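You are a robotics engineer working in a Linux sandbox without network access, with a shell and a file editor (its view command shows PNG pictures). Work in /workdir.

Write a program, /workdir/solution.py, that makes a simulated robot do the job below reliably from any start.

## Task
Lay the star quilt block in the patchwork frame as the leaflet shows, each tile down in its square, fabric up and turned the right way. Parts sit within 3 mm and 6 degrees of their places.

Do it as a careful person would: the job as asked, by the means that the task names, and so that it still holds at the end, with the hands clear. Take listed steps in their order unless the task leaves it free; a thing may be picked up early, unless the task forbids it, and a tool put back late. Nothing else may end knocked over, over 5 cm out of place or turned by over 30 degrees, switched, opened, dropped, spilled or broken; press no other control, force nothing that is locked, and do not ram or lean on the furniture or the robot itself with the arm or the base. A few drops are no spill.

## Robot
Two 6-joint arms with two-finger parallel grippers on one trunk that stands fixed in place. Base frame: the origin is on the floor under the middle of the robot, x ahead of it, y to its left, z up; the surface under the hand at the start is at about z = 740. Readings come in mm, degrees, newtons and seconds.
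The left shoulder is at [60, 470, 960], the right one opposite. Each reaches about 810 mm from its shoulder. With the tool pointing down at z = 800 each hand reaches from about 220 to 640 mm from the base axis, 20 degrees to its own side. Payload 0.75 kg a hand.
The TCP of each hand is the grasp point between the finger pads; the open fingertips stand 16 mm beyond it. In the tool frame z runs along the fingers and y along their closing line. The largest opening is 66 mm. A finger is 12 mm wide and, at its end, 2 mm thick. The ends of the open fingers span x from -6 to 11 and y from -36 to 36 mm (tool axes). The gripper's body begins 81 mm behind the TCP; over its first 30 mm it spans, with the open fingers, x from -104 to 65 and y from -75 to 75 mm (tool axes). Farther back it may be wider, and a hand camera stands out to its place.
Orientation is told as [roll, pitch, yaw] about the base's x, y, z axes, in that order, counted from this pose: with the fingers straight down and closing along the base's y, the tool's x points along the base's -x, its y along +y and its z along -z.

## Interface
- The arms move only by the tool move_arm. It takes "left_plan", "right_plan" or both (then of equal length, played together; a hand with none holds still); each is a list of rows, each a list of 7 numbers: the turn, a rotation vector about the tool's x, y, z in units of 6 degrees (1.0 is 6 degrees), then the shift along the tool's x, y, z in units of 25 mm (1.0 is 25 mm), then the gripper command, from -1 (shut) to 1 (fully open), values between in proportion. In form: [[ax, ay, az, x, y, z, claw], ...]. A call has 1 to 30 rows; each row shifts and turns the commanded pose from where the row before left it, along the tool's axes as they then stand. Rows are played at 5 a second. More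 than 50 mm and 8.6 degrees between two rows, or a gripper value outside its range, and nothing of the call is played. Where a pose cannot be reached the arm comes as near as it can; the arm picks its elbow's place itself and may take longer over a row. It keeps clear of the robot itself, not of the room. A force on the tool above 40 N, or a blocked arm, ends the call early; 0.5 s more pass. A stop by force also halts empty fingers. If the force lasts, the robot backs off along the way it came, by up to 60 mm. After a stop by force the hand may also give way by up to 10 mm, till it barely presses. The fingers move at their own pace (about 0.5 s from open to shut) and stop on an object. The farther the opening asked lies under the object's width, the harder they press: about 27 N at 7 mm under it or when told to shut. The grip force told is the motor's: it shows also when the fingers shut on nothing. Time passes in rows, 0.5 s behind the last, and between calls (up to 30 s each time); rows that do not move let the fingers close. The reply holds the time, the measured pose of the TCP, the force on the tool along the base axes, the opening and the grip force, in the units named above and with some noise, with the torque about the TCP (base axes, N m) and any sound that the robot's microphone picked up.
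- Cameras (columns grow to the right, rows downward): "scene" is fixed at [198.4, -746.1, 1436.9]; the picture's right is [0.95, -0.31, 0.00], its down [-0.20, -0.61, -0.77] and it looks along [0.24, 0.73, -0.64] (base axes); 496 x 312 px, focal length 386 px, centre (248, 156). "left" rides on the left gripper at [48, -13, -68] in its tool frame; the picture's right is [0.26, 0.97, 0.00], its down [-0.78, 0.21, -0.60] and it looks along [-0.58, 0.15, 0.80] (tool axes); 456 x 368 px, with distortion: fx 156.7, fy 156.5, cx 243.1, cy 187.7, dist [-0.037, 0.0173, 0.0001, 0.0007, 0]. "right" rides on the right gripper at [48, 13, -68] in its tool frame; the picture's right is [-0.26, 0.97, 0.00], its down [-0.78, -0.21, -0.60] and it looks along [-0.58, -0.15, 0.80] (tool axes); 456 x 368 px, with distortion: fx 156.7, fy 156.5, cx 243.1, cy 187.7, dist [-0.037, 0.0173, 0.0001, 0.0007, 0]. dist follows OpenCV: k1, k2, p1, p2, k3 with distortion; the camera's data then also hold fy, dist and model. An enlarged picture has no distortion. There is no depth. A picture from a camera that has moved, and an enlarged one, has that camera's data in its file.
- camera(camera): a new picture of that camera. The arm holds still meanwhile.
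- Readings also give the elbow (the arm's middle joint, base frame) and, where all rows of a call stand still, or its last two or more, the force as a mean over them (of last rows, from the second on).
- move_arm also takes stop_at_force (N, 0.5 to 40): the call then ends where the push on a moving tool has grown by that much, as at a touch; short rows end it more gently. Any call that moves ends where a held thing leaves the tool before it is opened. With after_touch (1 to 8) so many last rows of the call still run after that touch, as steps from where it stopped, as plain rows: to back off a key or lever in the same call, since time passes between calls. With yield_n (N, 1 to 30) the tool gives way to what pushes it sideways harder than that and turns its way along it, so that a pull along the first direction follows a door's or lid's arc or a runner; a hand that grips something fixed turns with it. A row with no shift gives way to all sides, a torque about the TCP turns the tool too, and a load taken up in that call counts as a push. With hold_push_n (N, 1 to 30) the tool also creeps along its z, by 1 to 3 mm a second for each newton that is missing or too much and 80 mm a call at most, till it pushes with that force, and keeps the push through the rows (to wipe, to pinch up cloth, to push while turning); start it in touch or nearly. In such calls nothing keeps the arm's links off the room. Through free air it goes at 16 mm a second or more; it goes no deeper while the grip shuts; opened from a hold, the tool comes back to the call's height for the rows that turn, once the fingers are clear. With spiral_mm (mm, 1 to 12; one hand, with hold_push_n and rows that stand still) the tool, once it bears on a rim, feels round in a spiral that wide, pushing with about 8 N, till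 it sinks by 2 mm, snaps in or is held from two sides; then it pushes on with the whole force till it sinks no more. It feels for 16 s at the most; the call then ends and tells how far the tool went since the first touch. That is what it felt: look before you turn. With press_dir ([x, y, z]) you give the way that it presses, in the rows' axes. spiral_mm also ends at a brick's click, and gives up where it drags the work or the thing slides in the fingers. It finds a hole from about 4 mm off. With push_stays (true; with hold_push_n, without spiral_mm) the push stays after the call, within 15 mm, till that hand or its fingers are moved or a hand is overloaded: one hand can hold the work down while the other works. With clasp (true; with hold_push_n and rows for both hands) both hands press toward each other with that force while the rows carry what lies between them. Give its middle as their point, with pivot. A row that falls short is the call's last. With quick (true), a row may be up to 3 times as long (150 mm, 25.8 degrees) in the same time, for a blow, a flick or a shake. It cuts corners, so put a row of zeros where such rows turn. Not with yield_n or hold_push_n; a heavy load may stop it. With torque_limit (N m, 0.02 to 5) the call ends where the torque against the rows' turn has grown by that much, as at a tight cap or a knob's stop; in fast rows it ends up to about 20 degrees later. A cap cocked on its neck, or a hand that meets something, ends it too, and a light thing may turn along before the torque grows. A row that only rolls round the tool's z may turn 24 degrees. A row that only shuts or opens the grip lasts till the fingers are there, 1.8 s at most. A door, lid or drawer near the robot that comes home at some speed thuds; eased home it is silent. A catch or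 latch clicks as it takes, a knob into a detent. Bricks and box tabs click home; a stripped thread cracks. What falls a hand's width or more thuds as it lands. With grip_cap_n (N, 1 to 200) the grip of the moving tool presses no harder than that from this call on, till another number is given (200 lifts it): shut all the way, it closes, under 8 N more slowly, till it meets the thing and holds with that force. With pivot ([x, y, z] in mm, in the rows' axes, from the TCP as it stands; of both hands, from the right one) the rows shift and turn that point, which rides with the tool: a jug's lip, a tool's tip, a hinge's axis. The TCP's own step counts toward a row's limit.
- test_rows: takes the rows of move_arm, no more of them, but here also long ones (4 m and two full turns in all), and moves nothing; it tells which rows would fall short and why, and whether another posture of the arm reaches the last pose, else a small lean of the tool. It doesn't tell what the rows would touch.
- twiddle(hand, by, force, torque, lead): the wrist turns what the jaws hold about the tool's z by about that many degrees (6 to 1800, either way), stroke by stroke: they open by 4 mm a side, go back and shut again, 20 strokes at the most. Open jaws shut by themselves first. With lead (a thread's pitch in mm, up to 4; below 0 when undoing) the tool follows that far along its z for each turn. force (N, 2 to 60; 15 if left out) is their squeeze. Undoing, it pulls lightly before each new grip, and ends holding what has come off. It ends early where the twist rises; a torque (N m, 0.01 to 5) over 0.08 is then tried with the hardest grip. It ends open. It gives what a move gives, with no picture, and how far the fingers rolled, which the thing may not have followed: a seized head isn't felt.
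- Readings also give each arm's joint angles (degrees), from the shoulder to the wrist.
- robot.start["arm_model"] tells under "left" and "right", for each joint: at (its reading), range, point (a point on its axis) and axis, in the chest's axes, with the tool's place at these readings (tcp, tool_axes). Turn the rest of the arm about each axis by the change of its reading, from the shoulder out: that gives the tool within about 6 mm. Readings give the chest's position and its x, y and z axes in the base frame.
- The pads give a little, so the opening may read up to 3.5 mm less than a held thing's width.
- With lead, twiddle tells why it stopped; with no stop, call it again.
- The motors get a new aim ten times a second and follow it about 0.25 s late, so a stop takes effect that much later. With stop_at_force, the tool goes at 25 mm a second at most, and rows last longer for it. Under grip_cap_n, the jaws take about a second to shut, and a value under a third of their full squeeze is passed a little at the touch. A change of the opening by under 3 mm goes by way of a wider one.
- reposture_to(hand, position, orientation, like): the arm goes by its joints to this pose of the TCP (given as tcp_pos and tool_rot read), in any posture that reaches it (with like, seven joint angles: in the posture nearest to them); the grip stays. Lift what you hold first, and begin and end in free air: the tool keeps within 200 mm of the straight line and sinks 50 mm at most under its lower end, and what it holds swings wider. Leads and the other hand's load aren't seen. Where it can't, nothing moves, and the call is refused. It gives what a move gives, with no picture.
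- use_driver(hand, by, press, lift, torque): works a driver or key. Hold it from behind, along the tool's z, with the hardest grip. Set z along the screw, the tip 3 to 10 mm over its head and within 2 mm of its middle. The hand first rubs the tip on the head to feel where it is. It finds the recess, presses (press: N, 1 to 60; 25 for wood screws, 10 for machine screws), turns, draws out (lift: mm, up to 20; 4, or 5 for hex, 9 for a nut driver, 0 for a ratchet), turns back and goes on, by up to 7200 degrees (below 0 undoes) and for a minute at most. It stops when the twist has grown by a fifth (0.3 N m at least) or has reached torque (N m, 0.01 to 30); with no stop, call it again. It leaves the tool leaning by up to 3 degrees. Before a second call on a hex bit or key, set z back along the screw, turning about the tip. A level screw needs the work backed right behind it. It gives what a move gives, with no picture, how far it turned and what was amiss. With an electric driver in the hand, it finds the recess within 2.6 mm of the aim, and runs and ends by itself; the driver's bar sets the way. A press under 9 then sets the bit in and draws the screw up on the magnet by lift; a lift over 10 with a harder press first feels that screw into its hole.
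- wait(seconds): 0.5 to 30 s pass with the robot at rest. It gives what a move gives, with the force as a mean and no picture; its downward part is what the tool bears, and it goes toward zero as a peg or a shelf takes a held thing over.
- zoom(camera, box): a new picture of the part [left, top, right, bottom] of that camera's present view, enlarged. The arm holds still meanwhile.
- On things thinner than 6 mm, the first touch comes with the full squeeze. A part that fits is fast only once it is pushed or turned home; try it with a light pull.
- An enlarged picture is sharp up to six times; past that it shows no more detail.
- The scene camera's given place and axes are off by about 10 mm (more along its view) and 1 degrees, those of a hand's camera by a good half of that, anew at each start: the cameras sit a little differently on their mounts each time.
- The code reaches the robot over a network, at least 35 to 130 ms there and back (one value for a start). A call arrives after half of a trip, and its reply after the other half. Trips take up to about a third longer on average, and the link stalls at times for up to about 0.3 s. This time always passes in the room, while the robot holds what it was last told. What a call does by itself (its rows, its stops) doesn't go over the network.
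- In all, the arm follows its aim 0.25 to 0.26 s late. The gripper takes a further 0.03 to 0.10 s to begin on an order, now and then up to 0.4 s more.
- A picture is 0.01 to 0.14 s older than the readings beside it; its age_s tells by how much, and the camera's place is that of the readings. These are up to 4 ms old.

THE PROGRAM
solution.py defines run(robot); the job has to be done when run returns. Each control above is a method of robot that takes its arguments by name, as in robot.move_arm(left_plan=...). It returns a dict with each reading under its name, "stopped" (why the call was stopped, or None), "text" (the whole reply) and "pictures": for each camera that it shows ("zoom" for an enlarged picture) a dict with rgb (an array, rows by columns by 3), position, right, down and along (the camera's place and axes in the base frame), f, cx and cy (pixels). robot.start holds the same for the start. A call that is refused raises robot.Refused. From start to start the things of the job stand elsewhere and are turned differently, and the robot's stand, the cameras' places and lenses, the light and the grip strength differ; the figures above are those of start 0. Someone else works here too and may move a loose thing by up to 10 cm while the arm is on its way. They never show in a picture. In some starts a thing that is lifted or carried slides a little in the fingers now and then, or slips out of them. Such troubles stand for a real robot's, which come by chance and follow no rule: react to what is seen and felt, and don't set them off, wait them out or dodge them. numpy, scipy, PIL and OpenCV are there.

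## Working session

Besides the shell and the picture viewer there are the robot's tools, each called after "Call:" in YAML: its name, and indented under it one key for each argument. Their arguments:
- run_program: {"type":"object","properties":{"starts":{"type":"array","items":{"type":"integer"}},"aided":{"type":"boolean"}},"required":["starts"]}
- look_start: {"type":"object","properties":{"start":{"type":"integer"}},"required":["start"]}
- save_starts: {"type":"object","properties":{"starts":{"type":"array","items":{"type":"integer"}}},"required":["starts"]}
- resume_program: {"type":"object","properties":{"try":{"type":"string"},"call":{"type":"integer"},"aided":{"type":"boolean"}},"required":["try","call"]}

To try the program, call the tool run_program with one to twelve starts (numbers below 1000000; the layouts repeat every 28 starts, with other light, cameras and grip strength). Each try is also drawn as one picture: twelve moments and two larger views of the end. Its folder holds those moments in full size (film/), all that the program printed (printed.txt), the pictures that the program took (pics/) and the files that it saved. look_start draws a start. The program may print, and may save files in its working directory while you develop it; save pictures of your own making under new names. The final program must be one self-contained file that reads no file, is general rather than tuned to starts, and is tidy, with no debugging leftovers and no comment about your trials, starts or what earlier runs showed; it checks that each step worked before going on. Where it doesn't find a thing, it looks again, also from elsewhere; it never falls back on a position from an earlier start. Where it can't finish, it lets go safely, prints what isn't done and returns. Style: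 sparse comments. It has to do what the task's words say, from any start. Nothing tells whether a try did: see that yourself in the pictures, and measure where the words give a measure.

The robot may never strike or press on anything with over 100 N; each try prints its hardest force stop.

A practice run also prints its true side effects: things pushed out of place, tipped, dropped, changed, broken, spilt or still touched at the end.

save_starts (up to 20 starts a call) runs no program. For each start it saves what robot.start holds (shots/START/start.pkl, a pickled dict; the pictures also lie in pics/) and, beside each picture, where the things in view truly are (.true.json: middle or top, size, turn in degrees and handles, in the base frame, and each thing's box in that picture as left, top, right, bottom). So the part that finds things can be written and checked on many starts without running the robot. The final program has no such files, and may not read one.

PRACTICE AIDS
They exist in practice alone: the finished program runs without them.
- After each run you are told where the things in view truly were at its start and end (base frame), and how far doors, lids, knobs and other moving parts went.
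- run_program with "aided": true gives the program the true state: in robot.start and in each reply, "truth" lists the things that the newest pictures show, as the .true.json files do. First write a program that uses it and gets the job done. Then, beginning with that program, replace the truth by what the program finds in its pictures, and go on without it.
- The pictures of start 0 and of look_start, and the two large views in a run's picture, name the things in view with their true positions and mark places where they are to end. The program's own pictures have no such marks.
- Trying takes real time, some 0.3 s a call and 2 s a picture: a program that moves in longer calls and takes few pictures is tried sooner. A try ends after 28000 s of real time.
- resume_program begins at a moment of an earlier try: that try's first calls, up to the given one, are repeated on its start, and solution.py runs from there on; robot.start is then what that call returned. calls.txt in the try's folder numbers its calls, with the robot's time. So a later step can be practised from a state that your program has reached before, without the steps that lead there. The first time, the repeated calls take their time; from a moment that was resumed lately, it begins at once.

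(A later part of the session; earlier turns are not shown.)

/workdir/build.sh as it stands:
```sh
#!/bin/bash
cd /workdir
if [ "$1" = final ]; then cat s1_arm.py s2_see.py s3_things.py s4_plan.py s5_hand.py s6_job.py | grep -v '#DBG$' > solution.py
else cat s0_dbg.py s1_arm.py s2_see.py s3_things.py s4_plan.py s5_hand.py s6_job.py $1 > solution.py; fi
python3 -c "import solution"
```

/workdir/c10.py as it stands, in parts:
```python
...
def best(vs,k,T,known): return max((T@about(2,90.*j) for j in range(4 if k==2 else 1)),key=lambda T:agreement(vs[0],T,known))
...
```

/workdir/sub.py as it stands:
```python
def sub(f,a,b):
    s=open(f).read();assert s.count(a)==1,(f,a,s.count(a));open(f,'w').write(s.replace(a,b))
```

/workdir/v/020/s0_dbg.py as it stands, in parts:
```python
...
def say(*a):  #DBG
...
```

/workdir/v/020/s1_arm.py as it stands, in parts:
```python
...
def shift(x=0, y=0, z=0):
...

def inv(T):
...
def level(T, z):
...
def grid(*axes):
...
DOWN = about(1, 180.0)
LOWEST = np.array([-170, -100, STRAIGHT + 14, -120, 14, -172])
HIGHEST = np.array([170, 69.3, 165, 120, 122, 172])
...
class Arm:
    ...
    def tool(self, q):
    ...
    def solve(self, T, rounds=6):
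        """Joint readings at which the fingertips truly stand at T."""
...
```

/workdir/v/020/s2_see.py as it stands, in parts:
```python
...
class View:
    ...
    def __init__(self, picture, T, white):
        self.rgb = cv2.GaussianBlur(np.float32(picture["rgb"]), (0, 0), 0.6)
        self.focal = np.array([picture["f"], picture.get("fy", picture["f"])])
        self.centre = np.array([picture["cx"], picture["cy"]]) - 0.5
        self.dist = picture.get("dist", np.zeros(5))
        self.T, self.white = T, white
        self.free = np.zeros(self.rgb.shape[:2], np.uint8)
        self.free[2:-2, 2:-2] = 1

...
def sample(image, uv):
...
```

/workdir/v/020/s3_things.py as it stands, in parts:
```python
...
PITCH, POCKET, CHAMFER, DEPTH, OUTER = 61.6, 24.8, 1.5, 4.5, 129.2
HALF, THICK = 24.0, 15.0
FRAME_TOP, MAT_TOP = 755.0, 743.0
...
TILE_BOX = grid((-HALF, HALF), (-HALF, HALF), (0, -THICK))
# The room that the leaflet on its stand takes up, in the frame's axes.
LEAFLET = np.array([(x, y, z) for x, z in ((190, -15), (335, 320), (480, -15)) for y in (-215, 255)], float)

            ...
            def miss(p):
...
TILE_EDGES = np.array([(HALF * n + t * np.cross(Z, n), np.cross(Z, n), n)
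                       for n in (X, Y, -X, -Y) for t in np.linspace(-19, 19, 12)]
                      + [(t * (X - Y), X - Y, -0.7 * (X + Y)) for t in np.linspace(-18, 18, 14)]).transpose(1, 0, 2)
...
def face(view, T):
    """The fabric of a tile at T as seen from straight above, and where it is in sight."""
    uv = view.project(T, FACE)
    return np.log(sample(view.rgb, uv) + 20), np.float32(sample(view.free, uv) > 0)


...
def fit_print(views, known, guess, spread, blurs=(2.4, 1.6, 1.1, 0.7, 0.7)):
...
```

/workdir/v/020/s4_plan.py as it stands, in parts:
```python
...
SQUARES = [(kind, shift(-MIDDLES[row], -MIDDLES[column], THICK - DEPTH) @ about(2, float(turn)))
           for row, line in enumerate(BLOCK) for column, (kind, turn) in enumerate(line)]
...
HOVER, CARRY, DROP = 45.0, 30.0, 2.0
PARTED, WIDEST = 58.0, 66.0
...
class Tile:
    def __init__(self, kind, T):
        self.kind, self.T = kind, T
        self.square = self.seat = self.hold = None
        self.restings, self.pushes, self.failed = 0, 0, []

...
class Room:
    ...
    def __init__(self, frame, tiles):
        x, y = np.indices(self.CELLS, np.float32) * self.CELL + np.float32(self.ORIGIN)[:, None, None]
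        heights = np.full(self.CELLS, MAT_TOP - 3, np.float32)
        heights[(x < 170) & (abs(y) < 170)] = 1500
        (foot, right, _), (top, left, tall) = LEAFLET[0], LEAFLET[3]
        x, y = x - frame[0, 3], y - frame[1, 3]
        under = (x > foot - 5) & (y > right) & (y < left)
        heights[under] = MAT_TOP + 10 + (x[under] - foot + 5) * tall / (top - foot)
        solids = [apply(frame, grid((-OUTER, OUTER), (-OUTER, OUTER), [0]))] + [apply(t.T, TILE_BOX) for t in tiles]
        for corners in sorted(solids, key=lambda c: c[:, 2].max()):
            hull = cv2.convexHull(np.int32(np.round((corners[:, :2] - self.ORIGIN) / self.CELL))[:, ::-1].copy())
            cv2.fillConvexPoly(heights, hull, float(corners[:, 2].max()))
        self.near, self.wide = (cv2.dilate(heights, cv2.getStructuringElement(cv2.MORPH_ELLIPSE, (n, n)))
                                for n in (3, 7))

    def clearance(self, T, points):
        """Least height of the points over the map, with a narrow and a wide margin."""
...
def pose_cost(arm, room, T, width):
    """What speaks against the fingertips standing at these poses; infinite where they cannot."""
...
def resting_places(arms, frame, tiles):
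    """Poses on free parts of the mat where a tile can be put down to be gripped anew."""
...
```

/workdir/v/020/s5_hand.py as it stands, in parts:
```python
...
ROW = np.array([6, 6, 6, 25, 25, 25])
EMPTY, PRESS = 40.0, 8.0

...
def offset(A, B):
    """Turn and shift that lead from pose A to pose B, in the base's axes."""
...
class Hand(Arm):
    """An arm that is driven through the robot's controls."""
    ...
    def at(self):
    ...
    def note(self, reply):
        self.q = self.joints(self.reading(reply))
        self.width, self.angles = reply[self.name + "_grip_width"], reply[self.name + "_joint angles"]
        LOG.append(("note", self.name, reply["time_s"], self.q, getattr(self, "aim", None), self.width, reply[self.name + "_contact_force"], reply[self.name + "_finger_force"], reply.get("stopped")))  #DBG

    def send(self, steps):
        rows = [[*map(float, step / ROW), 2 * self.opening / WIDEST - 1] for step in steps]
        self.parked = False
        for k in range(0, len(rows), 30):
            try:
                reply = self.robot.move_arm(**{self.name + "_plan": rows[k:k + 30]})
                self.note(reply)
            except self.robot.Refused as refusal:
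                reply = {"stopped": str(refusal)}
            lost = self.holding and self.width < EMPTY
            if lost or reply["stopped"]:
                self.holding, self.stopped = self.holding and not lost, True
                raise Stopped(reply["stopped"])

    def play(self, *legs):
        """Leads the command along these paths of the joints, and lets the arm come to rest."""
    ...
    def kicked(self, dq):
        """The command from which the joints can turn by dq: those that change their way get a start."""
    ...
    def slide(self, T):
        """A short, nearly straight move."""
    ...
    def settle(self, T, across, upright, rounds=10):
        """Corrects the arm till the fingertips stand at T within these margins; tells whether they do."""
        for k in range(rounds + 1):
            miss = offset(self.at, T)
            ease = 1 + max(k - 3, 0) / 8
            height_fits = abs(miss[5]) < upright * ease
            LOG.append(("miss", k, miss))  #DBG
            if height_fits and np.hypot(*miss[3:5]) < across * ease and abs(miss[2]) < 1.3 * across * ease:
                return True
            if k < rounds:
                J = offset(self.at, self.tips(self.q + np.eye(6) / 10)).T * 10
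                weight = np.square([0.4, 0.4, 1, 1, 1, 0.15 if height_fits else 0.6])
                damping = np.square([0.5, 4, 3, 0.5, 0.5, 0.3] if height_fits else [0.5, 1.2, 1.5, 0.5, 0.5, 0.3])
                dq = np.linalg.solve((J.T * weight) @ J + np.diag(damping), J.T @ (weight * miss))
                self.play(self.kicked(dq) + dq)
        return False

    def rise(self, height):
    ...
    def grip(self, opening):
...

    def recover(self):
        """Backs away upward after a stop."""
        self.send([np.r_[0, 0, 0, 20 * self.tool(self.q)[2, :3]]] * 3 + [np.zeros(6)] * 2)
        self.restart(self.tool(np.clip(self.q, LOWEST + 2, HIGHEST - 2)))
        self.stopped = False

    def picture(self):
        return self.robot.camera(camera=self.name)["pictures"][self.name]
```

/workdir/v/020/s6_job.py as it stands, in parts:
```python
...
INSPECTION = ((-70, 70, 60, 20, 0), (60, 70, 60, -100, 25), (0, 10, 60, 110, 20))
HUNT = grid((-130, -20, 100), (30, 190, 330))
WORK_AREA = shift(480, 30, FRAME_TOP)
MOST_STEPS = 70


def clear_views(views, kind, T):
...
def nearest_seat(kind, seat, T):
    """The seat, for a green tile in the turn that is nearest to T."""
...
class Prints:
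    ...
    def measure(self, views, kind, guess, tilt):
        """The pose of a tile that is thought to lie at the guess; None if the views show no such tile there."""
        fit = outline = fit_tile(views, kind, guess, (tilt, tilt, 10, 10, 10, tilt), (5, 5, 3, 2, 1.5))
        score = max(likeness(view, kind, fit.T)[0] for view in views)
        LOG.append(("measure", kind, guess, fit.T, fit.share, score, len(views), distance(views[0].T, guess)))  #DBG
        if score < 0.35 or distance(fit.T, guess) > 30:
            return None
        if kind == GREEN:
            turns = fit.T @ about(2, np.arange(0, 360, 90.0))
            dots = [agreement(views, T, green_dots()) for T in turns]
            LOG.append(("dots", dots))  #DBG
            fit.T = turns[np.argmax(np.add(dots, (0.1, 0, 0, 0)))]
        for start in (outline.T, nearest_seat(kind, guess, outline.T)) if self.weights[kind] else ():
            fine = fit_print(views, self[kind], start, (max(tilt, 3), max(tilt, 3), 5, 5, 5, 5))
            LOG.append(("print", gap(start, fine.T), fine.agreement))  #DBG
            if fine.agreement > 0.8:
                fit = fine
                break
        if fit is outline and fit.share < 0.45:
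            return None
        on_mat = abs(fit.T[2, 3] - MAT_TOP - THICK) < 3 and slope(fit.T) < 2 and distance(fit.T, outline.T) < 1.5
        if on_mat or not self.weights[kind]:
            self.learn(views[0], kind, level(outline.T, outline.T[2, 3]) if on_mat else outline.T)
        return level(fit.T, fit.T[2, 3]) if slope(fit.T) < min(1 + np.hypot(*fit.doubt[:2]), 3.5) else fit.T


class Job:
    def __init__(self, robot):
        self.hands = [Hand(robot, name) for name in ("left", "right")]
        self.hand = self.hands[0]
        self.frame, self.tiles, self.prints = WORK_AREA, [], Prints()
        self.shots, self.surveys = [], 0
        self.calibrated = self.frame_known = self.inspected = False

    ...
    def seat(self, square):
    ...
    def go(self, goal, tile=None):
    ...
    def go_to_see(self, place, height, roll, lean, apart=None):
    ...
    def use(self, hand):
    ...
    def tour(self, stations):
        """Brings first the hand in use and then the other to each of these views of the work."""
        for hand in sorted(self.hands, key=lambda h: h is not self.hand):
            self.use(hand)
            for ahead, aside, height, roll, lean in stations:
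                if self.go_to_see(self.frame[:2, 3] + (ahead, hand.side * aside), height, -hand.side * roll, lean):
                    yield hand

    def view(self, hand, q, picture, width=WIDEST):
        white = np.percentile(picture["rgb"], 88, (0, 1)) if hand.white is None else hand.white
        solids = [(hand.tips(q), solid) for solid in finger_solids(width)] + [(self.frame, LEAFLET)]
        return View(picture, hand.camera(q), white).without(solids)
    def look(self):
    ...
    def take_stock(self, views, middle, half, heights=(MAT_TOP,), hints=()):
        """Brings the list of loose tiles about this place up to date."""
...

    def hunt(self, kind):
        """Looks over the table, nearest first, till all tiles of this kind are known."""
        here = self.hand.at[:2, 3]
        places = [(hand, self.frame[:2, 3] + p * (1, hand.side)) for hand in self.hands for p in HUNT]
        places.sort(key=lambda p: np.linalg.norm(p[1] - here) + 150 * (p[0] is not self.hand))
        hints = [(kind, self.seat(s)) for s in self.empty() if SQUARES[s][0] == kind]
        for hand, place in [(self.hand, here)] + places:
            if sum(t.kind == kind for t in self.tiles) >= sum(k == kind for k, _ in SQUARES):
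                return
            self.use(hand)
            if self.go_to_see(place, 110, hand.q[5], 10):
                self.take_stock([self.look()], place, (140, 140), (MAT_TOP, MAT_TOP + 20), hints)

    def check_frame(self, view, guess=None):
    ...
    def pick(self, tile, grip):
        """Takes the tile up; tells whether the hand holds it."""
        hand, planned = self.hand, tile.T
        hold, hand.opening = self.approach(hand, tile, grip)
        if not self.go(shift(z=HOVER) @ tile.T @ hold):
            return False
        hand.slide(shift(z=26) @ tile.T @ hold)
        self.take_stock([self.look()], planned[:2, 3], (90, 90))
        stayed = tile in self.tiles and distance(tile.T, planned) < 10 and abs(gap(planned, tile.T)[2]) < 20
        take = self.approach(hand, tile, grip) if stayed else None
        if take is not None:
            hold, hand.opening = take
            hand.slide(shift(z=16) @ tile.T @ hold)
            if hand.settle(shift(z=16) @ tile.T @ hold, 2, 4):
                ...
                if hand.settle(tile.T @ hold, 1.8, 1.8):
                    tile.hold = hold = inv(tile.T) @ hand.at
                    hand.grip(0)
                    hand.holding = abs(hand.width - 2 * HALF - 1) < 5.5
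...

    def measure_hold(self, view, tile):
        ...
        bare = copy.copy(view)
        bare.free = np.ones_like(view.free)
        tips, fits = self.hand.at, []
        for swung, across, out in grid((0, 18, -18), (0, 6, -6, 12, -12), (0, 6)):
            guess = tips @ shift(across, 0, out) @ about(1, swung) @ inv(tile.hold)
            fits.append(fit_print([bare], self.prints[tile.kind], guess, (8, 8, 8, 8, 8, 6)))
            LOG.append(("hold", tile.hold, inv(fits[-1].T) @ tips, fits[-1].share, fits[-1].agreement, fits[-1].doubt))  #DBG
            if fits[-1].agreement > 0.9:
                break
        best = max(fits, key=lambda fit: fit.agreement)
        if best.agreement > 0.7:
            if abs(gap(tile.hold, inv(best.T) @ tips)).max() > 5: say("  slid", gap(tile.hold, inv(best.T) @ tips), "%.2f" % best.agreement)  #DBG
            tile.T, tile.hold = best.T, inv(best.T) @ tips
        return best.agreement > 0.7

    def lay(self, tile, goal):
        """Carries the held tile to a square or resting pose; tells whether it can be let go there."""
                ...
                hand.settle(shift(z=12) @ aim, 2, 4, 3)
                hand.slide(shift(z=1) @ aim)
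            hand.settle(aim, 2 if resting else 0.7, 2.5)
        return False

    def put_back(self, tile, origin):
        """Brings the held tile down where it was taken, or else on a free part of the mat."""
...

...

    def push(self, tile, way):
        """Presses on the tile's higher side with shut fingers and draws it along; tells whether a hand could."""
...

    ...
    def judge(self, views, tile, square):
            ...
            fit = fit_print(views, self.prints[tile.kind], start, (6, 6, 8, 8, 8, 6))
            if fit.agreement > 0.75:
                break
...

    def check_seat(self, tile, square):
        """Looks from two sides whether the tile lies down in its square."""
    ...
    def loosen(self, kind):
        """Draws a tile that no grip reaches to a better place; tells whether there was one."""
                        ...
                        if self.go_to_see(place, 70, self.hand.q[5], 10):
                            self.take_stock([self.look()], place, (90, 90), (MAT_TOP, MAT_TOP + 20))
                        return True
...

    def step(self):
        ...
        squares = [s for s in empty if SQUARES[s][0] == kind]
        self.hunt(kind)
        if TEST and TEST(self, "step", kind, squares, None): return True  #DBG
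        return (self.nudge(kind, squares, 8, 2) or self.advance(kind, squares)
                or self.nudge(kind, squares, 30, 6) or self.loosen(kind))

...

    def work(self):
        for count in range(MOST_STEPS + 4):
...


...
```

```bash
cd /workdir && cat > p2.py <<'E'
from sub import sub
sub('s1_arm.py','STRAIGHT + 14','STRAIGHT + 21')
sub('s2_see.py','''(0, 0), 0.6)
''','''(0, 0), 0.6)
        self.log = np.log(self.rgb + 20)
''')
sub('s3_things.py','''    return np.log(sample(view.rgb, uv) + 20), np.float32(sample(view.free, uv) > 0)
''','''    return sample(view.log, uv), np.float32(sample(view.free, uv) > 0)


def unshaded(log):
    return log - 0.8 * log.mean(-1, keepdims=True)
''')
sub('s3_things.py','''# The room that the leaflet on its stand takes up, in the frame's axes.
LEAFLET = np.array([(x, y, z) for x, z in ((190, -15), (335, 320), (480, -15)) for y in (-215, 255)], float)''',
'''# The leaflet on its stand in the frame's axes, and how far it may stand off that place.
LEAFLET = np.array([(x, y, z) for x, z in ((205, -15), (350, 320), (480, -15)) for y in (-195, 205)], float)
LEAFLET_PLAY = (20, 50)''')
sub('s4_plan.py','''        x, y = x - frame[0, 3], y - frame[1, 3]
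        under = (x > foot - 5) & (y > right) & (y < left)
        heights[under] = MAT_TOP + 10 + (x[under] - foot + 5) * tall / (top - foot)
''','''        x, y = x - frame[0, 3] - foot + LEAFLET_PLAY[0], y - frame[1, 3]
        under = (x > 0) & (y > right - LEAFLET_PLAY[1] * 0.8) & (y < left + LEAFLET_PLAY[1])
        heights[under] = MAT_TOP + 10 + x[under] * tall / (top - foot)
'''.replace(' * 0.8',''))
sub('s3_things.py','(-195, 205)','(-190, 205)')
sub('s4_plan.py','self.square = self.seat = self.hold = None','self.square = self.seat = self.hold = self.origin = None')
# hand
sub('s5_hand.py','EMPTY, PRESS = 40.0, 8.0','EMPTY, PRESS, TOUCH = 40.0, 8.0, 10.0')
sub('s5_hand.py','''_joint angles"]
''','''_joint angles"]
        self.bearing = reply[self.name + "_contact_force"][2] > TOUCH
''')
sub('s5_hand.py','''                self.holding, self.stopped = self.holding and not lost, True
''','''                self.holding, self.stopped = self.holding and not lost, True
                self.aim, self.way = self.q, np.zeros(6)
''')
sub('s5_hand.py','''            if k < rounds:
                J = offset(self.at, self.tips(self.q + np.eye(6) / 10)).T * 10
                weight = np.square([0.4, 0.4, 1, 1, 1, 0.15 if height_fits else 0.6])
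                damping = np.square([0.5, 4, 3, 0.5, 0.5, 0.3] if height_fits else [0.5, 1.2, 1.5, 0.5, 0.5, 0.3])
                dq = np.linalg.solve((J.T * weight) @ J + np.diag(damping), J.T @ (weight * miss))
                self.play(self.kicked(dq) + dq)
        return False
''','''            if k == rounds or self.bearing and miss[5] < 0:
                return False
            J = offset(self.at, self.tips(self.q + np.eye(6) / 10)).T * 10
            weight = np.square([0.4, 0.4, 1, 1, 1, 0.15 if height_fits else 0.6])
            damping = np.square([0.5, 4, 3, 0.5, 0.5, 0.3] if height_fits else [0.5, 1.2, 1.5, 0.5, 0.5, 0.3])
            dq = np.linalg.solve((J.T * weight) @ J + np.diag(damping), J.T @ (weight * miss))
            self.play(self.kicked(dq) + dq)
''')
sub('s5_hand.py','''        """Backs away upward after a stop."""
        self.send([np.r_[0, 0, 0, 20 * self.tool(self.q)[2, :3]]] * 3 + [np.zeros(6)] * 2)
''','''        """Backs away upward after a stop."""
        if not self.holding and self.width > EMPTY:
            self.grip(max(self.opening, PARTED))
        self.rise(min(FRAME_TOP + 70 - self.at[2, 3], 60))
''')
# job
sub('s6_job.py','''            if fine.agreement > 0.8:
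                fit = fine
                break
        if fit is outline and fit.share < 0.45:
            return None
''','''            if fine.agreement > 0.7:
                fit = fine
                break
        if fit is outline and (fit.share < 0.6 or abs(fit.T[2, 3] - MAT_TOP - THICK + 1) > 4):
            return None
''')
sub('s6_job.py','''        self.shots, self.surveys = [], 0
''','''        self.shots, self.surveys, self.hunts = [], 0, 0
''')
sub('s6_job.py','''    def hunt(self, kind):
        """Looks over the table, nearest first, till all tiles of this kind are known."""
        here = self.hand.at[:2, 3]
''','''    def lacks(self, kind):
        return sum(t.kind == kind for t in self.tiles) < sum(k == kind for k, _ in SQUARES)

    def hunt(self, kind):
        """Looks over the table, nearest first and each time from elsewhere, till all tiles of this kind are known."""
        here = self.hand.at[:2, 3]
        height, roll = HUNT_VIEWS[self.hunts]
''')
sub('s6_job.py','''            if sum(t.kind == kind for t in self.tiles) >= sum(k == kind for k, _ in SQUARES):
                return
            self.use(hand)
            if self.go_to_see(place, 110, hand.q[5], 10):
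                self.take_stock([self.look()], place, (140, 140), (MAT_TOP, MAT_TOP + 20), hints)
''','''            self.use(hand)
            if self.go_to_see(place, height, hand.q[5] if roll is None else roll, 10):
                self.take_stock([self.look()], place, (140, 140), HEIGHTS, hints)
            if not self.lacks(kind):
                self.hunts = 0
                return
        self.hunts += 1
''')
sub('s6_job.py','''(90, 90), (MAT_TOP, MAT_TOP + 20))''','''(90, 90), HEIGHTS)''')
sub('s6_job.py','''HUNT = grid((-130, -20, 100), (30, 190, 330))
''','''HUNT = grid((-130, -20, 100), (30, 190, 330))
HUNT_VIEWS = ((90, None), (170, 90), (60, -90))
# A stray tile lies on the mat, on the rails or on other tiles.
HEIGHTS = (MAT_TOP, FRAME_TOP, FRAME_TOP + THICK - DEPTH)
''')
sub('s6_job.py','''        self.hunt(kind)
''','''        if self.lacks(kind) and self.hunts < len(HUNT_VIEWS):
            self.hunt(kind)
            return True
''')
sub('s6_job.py','''                    tile.hold = hold = inv(tile.T) @ hand.at
''','''                    tile.hold, tile.origin = inv(tile.T) @ hand.at, tile.T
                    hold = tile.hold  #DBG
''')
sub('s6_job.py','''        bare.free = np.ones_like(view.free)
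        tips, fits = self.hand.at, []
''','''        bare.free, bare.log = np.ones_like(view.free), unshaded(view.log)
        tips, known, fits = self.hand.at, unshaded(self.prints[tile.kind]), []
''')
sub('s6_job.py','fit_print([bare], self.prints[tile.kind], guess','fit_print([bare], known, guess')
sub('s6_job.py','fits[-1].agreement > 0.9:','fits[-1].agreement > 0.82:')
sub('s6_job.py','''        if best.agreement > 0.7:''','''        if best.agreement > 0.65:''')
sub('s6_job.py','''        return best.agreement > 0.7''','''        return best.agreement > 0.65''')
sub('s6_job.py','''                hand.slide(shift(z=1) @ aim)
''','''                hand.slide(shift(z=1) @ aim)
            elif attempt > 1:
                aim = shift(*-0.4 * miss[3:5]) @ aim
''')
sub('s6_job.py','if fit.agreement > 0.75:','if fit.agreement > 0.7:')
s=open('s6_job.py').read()
a=s.index('    def put_back(');b=s.index('    def push(')
s=s[:a]+'''    def let_go(self, tile):
        self.hand.grip(PARTED)
        tile.hold, tile.pushes = None, 0
        self.hand.rise(HOVER)

    def put_back(self, tile):
        """Puts the held tile down where it was taken, else on a free part of the mat, else right below."""
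        say("put back")  #DBG
        hand, room = self.hand, self.room(tile)
        hand.rise(FRAME_TOP + HOVER - hand.at[2, 3])
        places = np.vstack([[shift(z=DROP) @ tile.origin], resting_places(self.hands, self.frame, self.tiles)])
        costs = pose_cost(hand, room, places @ tile.hold, PARTED) + 3 * (np.arange(len(places)) > 0)
        for place in places[np.argsort(costs)[:8]]:
            if self.go(shift(z=HOVER) @ place @ tile.hold, tile):
                break
        else:
            place = hand.at @ inv(tile.hold)
            place[2, 3] -= room.clearance(place, TILE_EDGES[0] - THICK * Z)[0] - DROP
        hand.slide(shift(z=4) @ place @ tile.hold)
        hand.settle(place @ tile.hold, 2, 2.5)
        tile.T = shift(z=-DROP) @ place
        self.let_go(tile)

    def move(self, tile, grip, goal):
        """Takes a tile to a square or resting pose, or else puts it down again."""
        tile.failed.append((self.hand, grip))
        if not self.pick(tile, grip):
            return
        if not self.lay(tile, goal):
            self.put_back(tile)
            return
        self.let_go(tile)
        if np.ndim(goal):
            tile.T, tile.restings, tile.failed = level(tile.T, MAT_TOP + THICK), tile.restings + 1, []
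        else:
            tile.T = nearest_seat(tile.kind, self.seat(goal), tile.T)
            self.check_seat(tile, goal)

'''+s[b:]
a=s.index('    def recover(');b=s.index('    def work(')
s=s[:a]+'''    def recover(self):
        """After a stop: backs away, and puts back a tile that is still held; one that is lost is sought anew."""
        self.hand.recover()
        for tile in [t for t in self.tiles if t.hold is not None]:
            if self.hand.holding:
                self.put_back(tile)
            else:
                self.tiles.remove(tile)

'''+s[b:]
open('s6_job.py','w').write(s)
E
python3 p2.py && ./build.sh && (OMP_NUM_THREADS=1 python3 d3.py 1 $(seq 0 2 27) > o1.txt & OMP_NUM_THREADS=1 python3 d3.py 1 $(seq 1 2 27) > o2.txt; wait); cat o1.txt o2.txt
```

```text
0 16 tw9 14s
2 16 17s
4 16 tip4 tw10 14s
6 16 tip4 16s
8 16 rest tw8 tip16 tip8 tw8 18s
10 16 tw10 13s
12 16 tip4 tw8 15s
14 16 tip4 tip8 tip20 tip8 tip4 13s
16 16 tip8 tip4 16s
18 16 tw10 tip4 13s
20 16 15s
22 16 tip4 17s
24 16 18s
26 16 tw4 tip8 19s
1 16 tip20 tip8 12s
3 16 13s
5 16 13s
7 16 13s
9 16 tip4 tw16 15s
11 16 tip8 tw9 tw8 16s
13 16 tip4 14s
15 16 tip4 16s
17 16 rest tip16 tip8 tw9 17s
19 16 tip4 tip20 tip8 15s
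21 16 tw8 tip16 tip8 15s
23 16 tip8 tip20 tip8 tip4 tw10 13s
25 16 tw16 tip4 18s
27 16 18s
```

```bash
cd /workdir && cat > p2.py <<'E'
from sub import sub
sub('s6_job.py','''        if self.lacks(kind) and self.hunts < len(HUNT_VIEWS):
            self.hunt(kind)
            return True
''','''        if not self.hunts and self.hunt(kind):
            return True
''')
sub('s6_job.py','''or self.loosen(kind))''','''or self.loosen(kind) or self.hunt(kind))''')
sub('s6_job.py','''        """Looks over the table, nearest first and each time from elsewhere, till all tiles of this kind are known."""
''','''        """Looks over the table for missing tiles of this kind, each time from elsewhere; tells whether it did."""
        if not self.lacks(kind) or self.hunts == len(HUNT_VIEWS):
            return False
''')
sub('s6_job.py','''                self.hunts = 0
                return
        self.hunts += 1
''','''                break
        self.hunts = self.hunts + 1 if self.lacks(kind) else 0
        return True
''')
sub('s6_job.py','''            else:
                self.tiles.remove(tile)

    def work''','''            else:
                self.tiles.remove(tile)
                self.hunts = 0

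    def work''')
E
python3 p2.py; cat > t1.py <<'E'

_travel, _n = Hand.travel, [0]
def _drop_travel(self, path):
    if self.holding:
        _n[0] += 1
        rng = np.random.default_rng(_n[0] + int(self.shoulder[1] * 1000) % 1000)
        if _n[0] % 3 == 2:
            k = int(len(path) * rng.uniform(0.55, 1.0))
            _travel(self, path[:k])
            say("TEST DROP", self.at[:3, 3])
            self.opening, self.holding = 58, False
            self.send(np.zeros((3, 6)))
            self.opening, self.holding = 0, True
            self.send(np.zeros((3, 6)))
    _travel(self, path)
Hand.travel = _drop_travel
E
./build.sh t1.py
```

```text
(no output)
```

Call:
run_program:
  starts: [73,58,60,70]

```text
start 73: the program ran to its end; ended at 2231 s after 1083 calls; force stops 0; side effects: none; picture: runs/021_start73/film.png
truly, at the start (base frame, mm): yellow and black patch tile middle [575.0, 210.0, 750.0], turned -180.0 degrees; red and white patch tile middle [415.0, -170.0, 750.0], turned 1.0 degrees; red and white patch tile middle [453.0, -269.0, 750.0], turned 0.0 degrees; green dotted patch tile middle [372.0, -255.0, 750.0], turned 15.0 degrees; yellow and black patch tile middle [495.0, 210.0, 750.0], turned -90.0 degrees; red and white patch tile middle [495.0, -170.0, 750.0], turned 93.0 degrees; red and white patch tile middle [575.0, 292.0, 750.0], turned -176.0 degrees; green dotted patch tile middle [495.0, 292.0, 750.0], turned 88.0 degrees; yellow and black patch tile middle [678.0, -171.0, 750.0], turned -145.0 degrees; red and white patch tile middle [415.0, 273.0, 750.0], turned 89.0 degrees; red and white patch tile middle [695.0, -340.0, 750.0], turned -96.0 degrees; green dotted patch tile middle [655.0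, 210.0, 750.0], turned 92.0 degrees; yellow and black patch tile middle [575.0, -170.0, 750.0], turned 177.0 degrees; red and white patch tile middle [722.0, 291.0, 750.0], turned 165.0 degrees; red and white patch tile middle [415.0, 210.0, 750.0], turned 87.0 degrees; green dotted patch tile middle [621.0, -265.0, 750.0], turned 28.0 degrees
truly, at the end (base frame, mm): yellow and black patch tile middle [500.0, -11.0, 758.0], turned -90.0 degrees; red and white patch tile middle [499.0, -72.0, 758.0], turned -90.0 degrees; red and white patch tile middle [561.0, -71.0, 758.0], turned -180.0 degrees; green dotted patch tile middle [623.0, -72.0, 758.0], turned -90.0 degrees; yellow and black patch tile middle [561.0, 51.0, 758.0], turned 90.0 degrees; red and white patch tile middle [439.0, -10.0, 758.0], turned 90.0 degrees; red and white patch tile middle [499.0, 113.0, 758.0], turned 0.0 degrees; green dotted patch tile middle [438.0, 112.0, 758.0], turned 90.0 degrees; yellow and black patch tile middle [500.0, 51.0, 758.0], turned -180.0 degrees; red and white patch tile middle [622.0, 51.0, 758.0], turned -90.0 degrees; red and white patch tile middle [622.0, -10.0, 758.0], turned 0.0 degrees; green dotted patch tile middle [503.0, 151.0, 764.0], turned 91.0 degrees; yellow and black patch tile middle [561.0, -10.0, 758.0], turned 0.0 degrees; red and white patch tile middle [561.0, 113.0, 758.0], turned 90.0 degrees; red and white patch tile middle [438.0, 51.0, 758.0], turned -180.0 degrees; green dotted patch tile middle [439.0, -72.0, 758.0], turned -180.0 degrees
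Not done: no green tile is down in row 1 from the far side, square 1 from the left.

start 58: the program ran to its end; ended at 1412 s after 721 calls; force stops 0; side effects: none; picture: runs/021_start58/film.png
truly, at the start (base frame, mm): yellow and black patch tile middle [475.0, 160.0, 750.0], turned -180.0 degrees; red and white patch tile middle [315.0, -220.0, 750.0], turned 1.0 degrees; red and white patch tile middle [363.0, -307.0, 750.0], turned -21.0 degrees; green dotted patch tile middle [279.0, -323.0, 750.0], turned -77.0 degrees; yellow and black patch tile middle [395.0, 160.0, 750.0], turned -90.0 degrees; red and white patch tile middle [410.0, -211.0, 750.0], turned -173.0 degrees; red and white patch tile middle [474.0, 265.0, 750.0], turned 19.0 degrees; green dotted patch tile middle [395.0, 242.0, 750.0], turned 88.0 degrees; yellow and black patch tile middle [641.0, -285.0, 749.0], turned -23.0 degrees; red and white patch tile middle [317.0, 263.0, 750.0], turned 86.0 degrees; red and white patch tile middle [546.0, -365.0, 750.0], turned -100.0 degrees; green dotted patch tile middle [555.0, 160.0, 750.0], turned 92.0 degrees; yellow and black patch tile middle [475.0, -220.0, 750.0], turned 177.0 degrees; red and white patch tile middle [586.0, 281.0, 750.0], turned 93.0 degrees; red and white patch tile middle [304.0, 156.0, 750.0], turned -99.0 degrees; green dotted patch tile middle [468.0, -369.0, 750.0], turned 67.0 degrees
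truly, at the end (base frame, mm): yellow and black patch tile middle [401.0, 0.0, 758.0], turned 180.0 degrees; red and white patch tile middle [402.0, -121.0, 758.0], turned -90.0 degrees; red and white patch tile middle [340.0, -60.0, 758.0], turned 90.0 degrees; green dotted patch tile middle [279.0, -323.0, 750.0], turned -77.0 degrees; yellow and black patch tile middle [463.0, 1.0, 758.0], turned 90.0 degrees; red and white patch tile middle [524.0, -61.0, 758.0], turned 0.0 degrees; red and white patch tile middle [462.0, 61.0, 758.0], turned 91.0 degrees; green dotted patch tile middle [340.0, -122.0, 758.0], turned -180.0 degrees; yellow and black patch tile middle [463.0, -60.0, 758.0], turned 0.0 degrees; red and white patch tile middle [340.0, 0.0, 758.0], turned -180.0 degrees; red and white patch tile middle [463.0, -121.0, 758.0], turned 180.0 degrees; green dotted patch tile middle [524.0, 62.0, 758.0], turned 0.0 degrees; yellow and black patch tile middle [401.0, -61.0, 758.0], turned -90.0 degrees; red and white patch tile middle [402.0, 61.0, 758.0], turned 0.0 degrees; red and white patch tile middle [524.0, 1.0, 758.0], turned -90.0 degrees; green dotted patch tile middle [523.0, -122.0, 758.0], turned -90.0 degrees
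Not done: no green tile is down in row 4 from the far side, square 1 from the left.

start 60: the program ran to its end; ended at 1353 s after 692 calls; force stops 0; side effects: none; picture: runs/021_start60/film.png
truly, at the start (base frame, mm): yellow and black patch tile middle [525.0, 160.0, 750.0], turned -180.0 degrees; red and white patch tile middle [368.0, -253.0, 750.0], turned 4.0 degrees; red and white patch tile middle [445.0, -302.0, 750.0], turned 177.0 degrees; green dotted patch tile middle [370.0, -336.0, 750.0], turned 148.0 degrees; yellow and black patch tile middle [445.0, 160.0, 750.0], turned -90.0 degrees; red and white patch tile middle [445.0, -220.0, 750.0], turned 93.0 degrees; red and white patch tile middle [525.0, 242.0, 750.0], turned -176.0 degrees; green dotted patch tile middle [445.0, 242.0, 750.0], turned 88.0 degrees; yellow and black patch tile middle [626.0, -202.0, 750.0], turned 98.0 degrees; red and white patch tile middle [350.0, 209.0, 750.0], turned 121.0 degrees; red and white patch tile middle [631.0, -299.0, 750.0], turned -161.0 degrees; green dotted patch tile middle [605.0, 160.0, 750.0], turned 92.0 degrees; yellow and black patch tile middle [521.0, -201.0, 750.0], turned 90.0 degrees; red and white patch tile middle [604.0, 326.0, 750.0], turned 33.0 degrees; red and white patch tile middle [312.0, 124.0, 750.0], turned 2.0 degrees; green dotted patch tile middle [525.0, -302.0, 750.0], turned 3.0 degrees
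truly, at the end (base frame, mm): yellow and black patch tile middle [449.0, -1.0, 758.0], turned 179.0 degrees; red and white patch tile middle [388.0, -61.0, 758.0], turned 90.0 degrees; red and white patch tile middle [510.0, -124.0, 758.0], turned 180.0 degrees; green dotted patch tile middle [571.0, -124.0, 758.0], turned -91.0 degrees; yellow and black patch tile middle [510.0, -1.0, 758.0], turned 90.0 degrees; red and white patch tile middle [571.0, -62.0, 758.0], turned 0.0 degrees; red and white patch tile middle [450.0, 61.0, 758.0], turned -1.0 degrees; green dotted patch tile middle [542.0, 105.0, 763.0], turned 16.0 degrees; yellow and black patch tile middle [449.0, -61.0, 758.0], turned -90.0 degrees; red and white patch tile middle [572.0, -1.0, 758.0], turned -90.0 degrees; red and white patch tile middle [448.0, -123.0, 758.0], turned -90.0 degrees; green dotted patch tile middle [389.0, 61.0, 758.0], turned 90.0 degrees; yellow and black patch tile middle [510.0, -62.0, 758.0], turned -1.0 degrees; red and white patch tile middle [511.0, 60.0, 758.0], turned 90.0 degrees; red and white patch tile middle [388.0, 0.0, 758.0], turned 180.0 degrees; green dotted patch tile middle [387.0, -122.0, 758.0], turned 179.0 degrees
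Not done: no green tile is down in row 1 from the far side, square 1 from the left.

start 70: the program ran to its end; ended at 1168 s after 620 calls; force stops 0; side effects: none; picture: runs/021_start70/film.png
truly, at the start (base frame, mm): yellow and black patch tile middle [575.0, 160.0, 750.0], turned -180.0 degrees; red and white patch tile middle [366.0, -224.0, 750.0], turned 75.0 degrees; red and white patch tile middle [499.0, -323.0, 750.0], turned -126.0 degrees; green dotted patch tile middle [378.0, -335.0, 750.0], turned 93.0 degrees; yellow and black patch tile middle [495.0, 160.0, 750.0], turned -90.0 degrees; red and white patch tile middle [495.0, -220.0, 750.0], turned 93.0 degrees; red and white patch tile middle [575.0, 242.0, 750.0], turned -176.0 degrees; green dotted patch tile middle [495.0, 242.0, 750.0], turned 88.0 degrees; yellow and black patch tile middle [655.0, -220.0, 750.0], turned 0.0 degrees; red and white patch tile middle [399.0, 315.0, 750.0], turned -24.0 degrees; red and white patch tile middle [702.0, -290.0, 750.0], turned 82.0 degrees; green dotted patch tile middle [655.0, 160.0, 750.0], turned 92.0 degrees; yellow and black patch tile middle [572.0, -199.0, 750.0], turned 83.0 degrees; red and white patch tile middle [625.0, 334.0, 750.0], turned 104.0 degrees; red and white patch tile middle [415.0, 160.0, 750.0], turned 87.0 degrees; green dotted patch tile middle [587.0, -322.0, 750.0], turned -160.0 degrees
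truly, at the end (base frame, mm): yellow and black patch tile middle [563.0, 1.0, 758.0], turned 90.0 degrees; red and white patch tile middle [625.0, 1.0, 758.0], turned -90.0 degrees; red and white patch tile middle [502.0, -122.0, 758.0], turned -90.0 degrees; green dotted patch tile middle [441.0, -122.0, 758.0], turned 180.0 degrees; yellow and black patch tile middle [502.0, 0.0, 758.0], turned -180.0 degrees; red and white patch tile middle [624.0, -60.0, 758.0], turned 0.0 degrees; red and white patch tile middle [441.0, 0.0, 758.0], turned 180.0 degrees; green dotted patch tile middle [625.0, 61.0, 758.0], turned 0.0 degrees; yellow and black patch tile middle [563.0, -60.0, 758.0], turned 0.0 degrees; red and white patch tile middle [502.0, 62.0, 758.0], turned 0.0 degrees; red and white patch tile middle [563.0, -122.0, 758.0], turned 180.0 degrees; green dotted patch tile middle [441.0, 62.0, 758.0], turned 90.0 degrees; yellow and black patch tile middle [502.0, -61.0, 758.0], turned -90.0 degrees; red and white patch tile middle [563.0, 62.0, 758.0], turned 90.0 degrees; red and white patch tile middle [440.0, -60.0, 758.0], turned 90.0 degrees; green dotted patch tile middle [625.0, -121.0, 758.0], turned -90.0 degrees
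```

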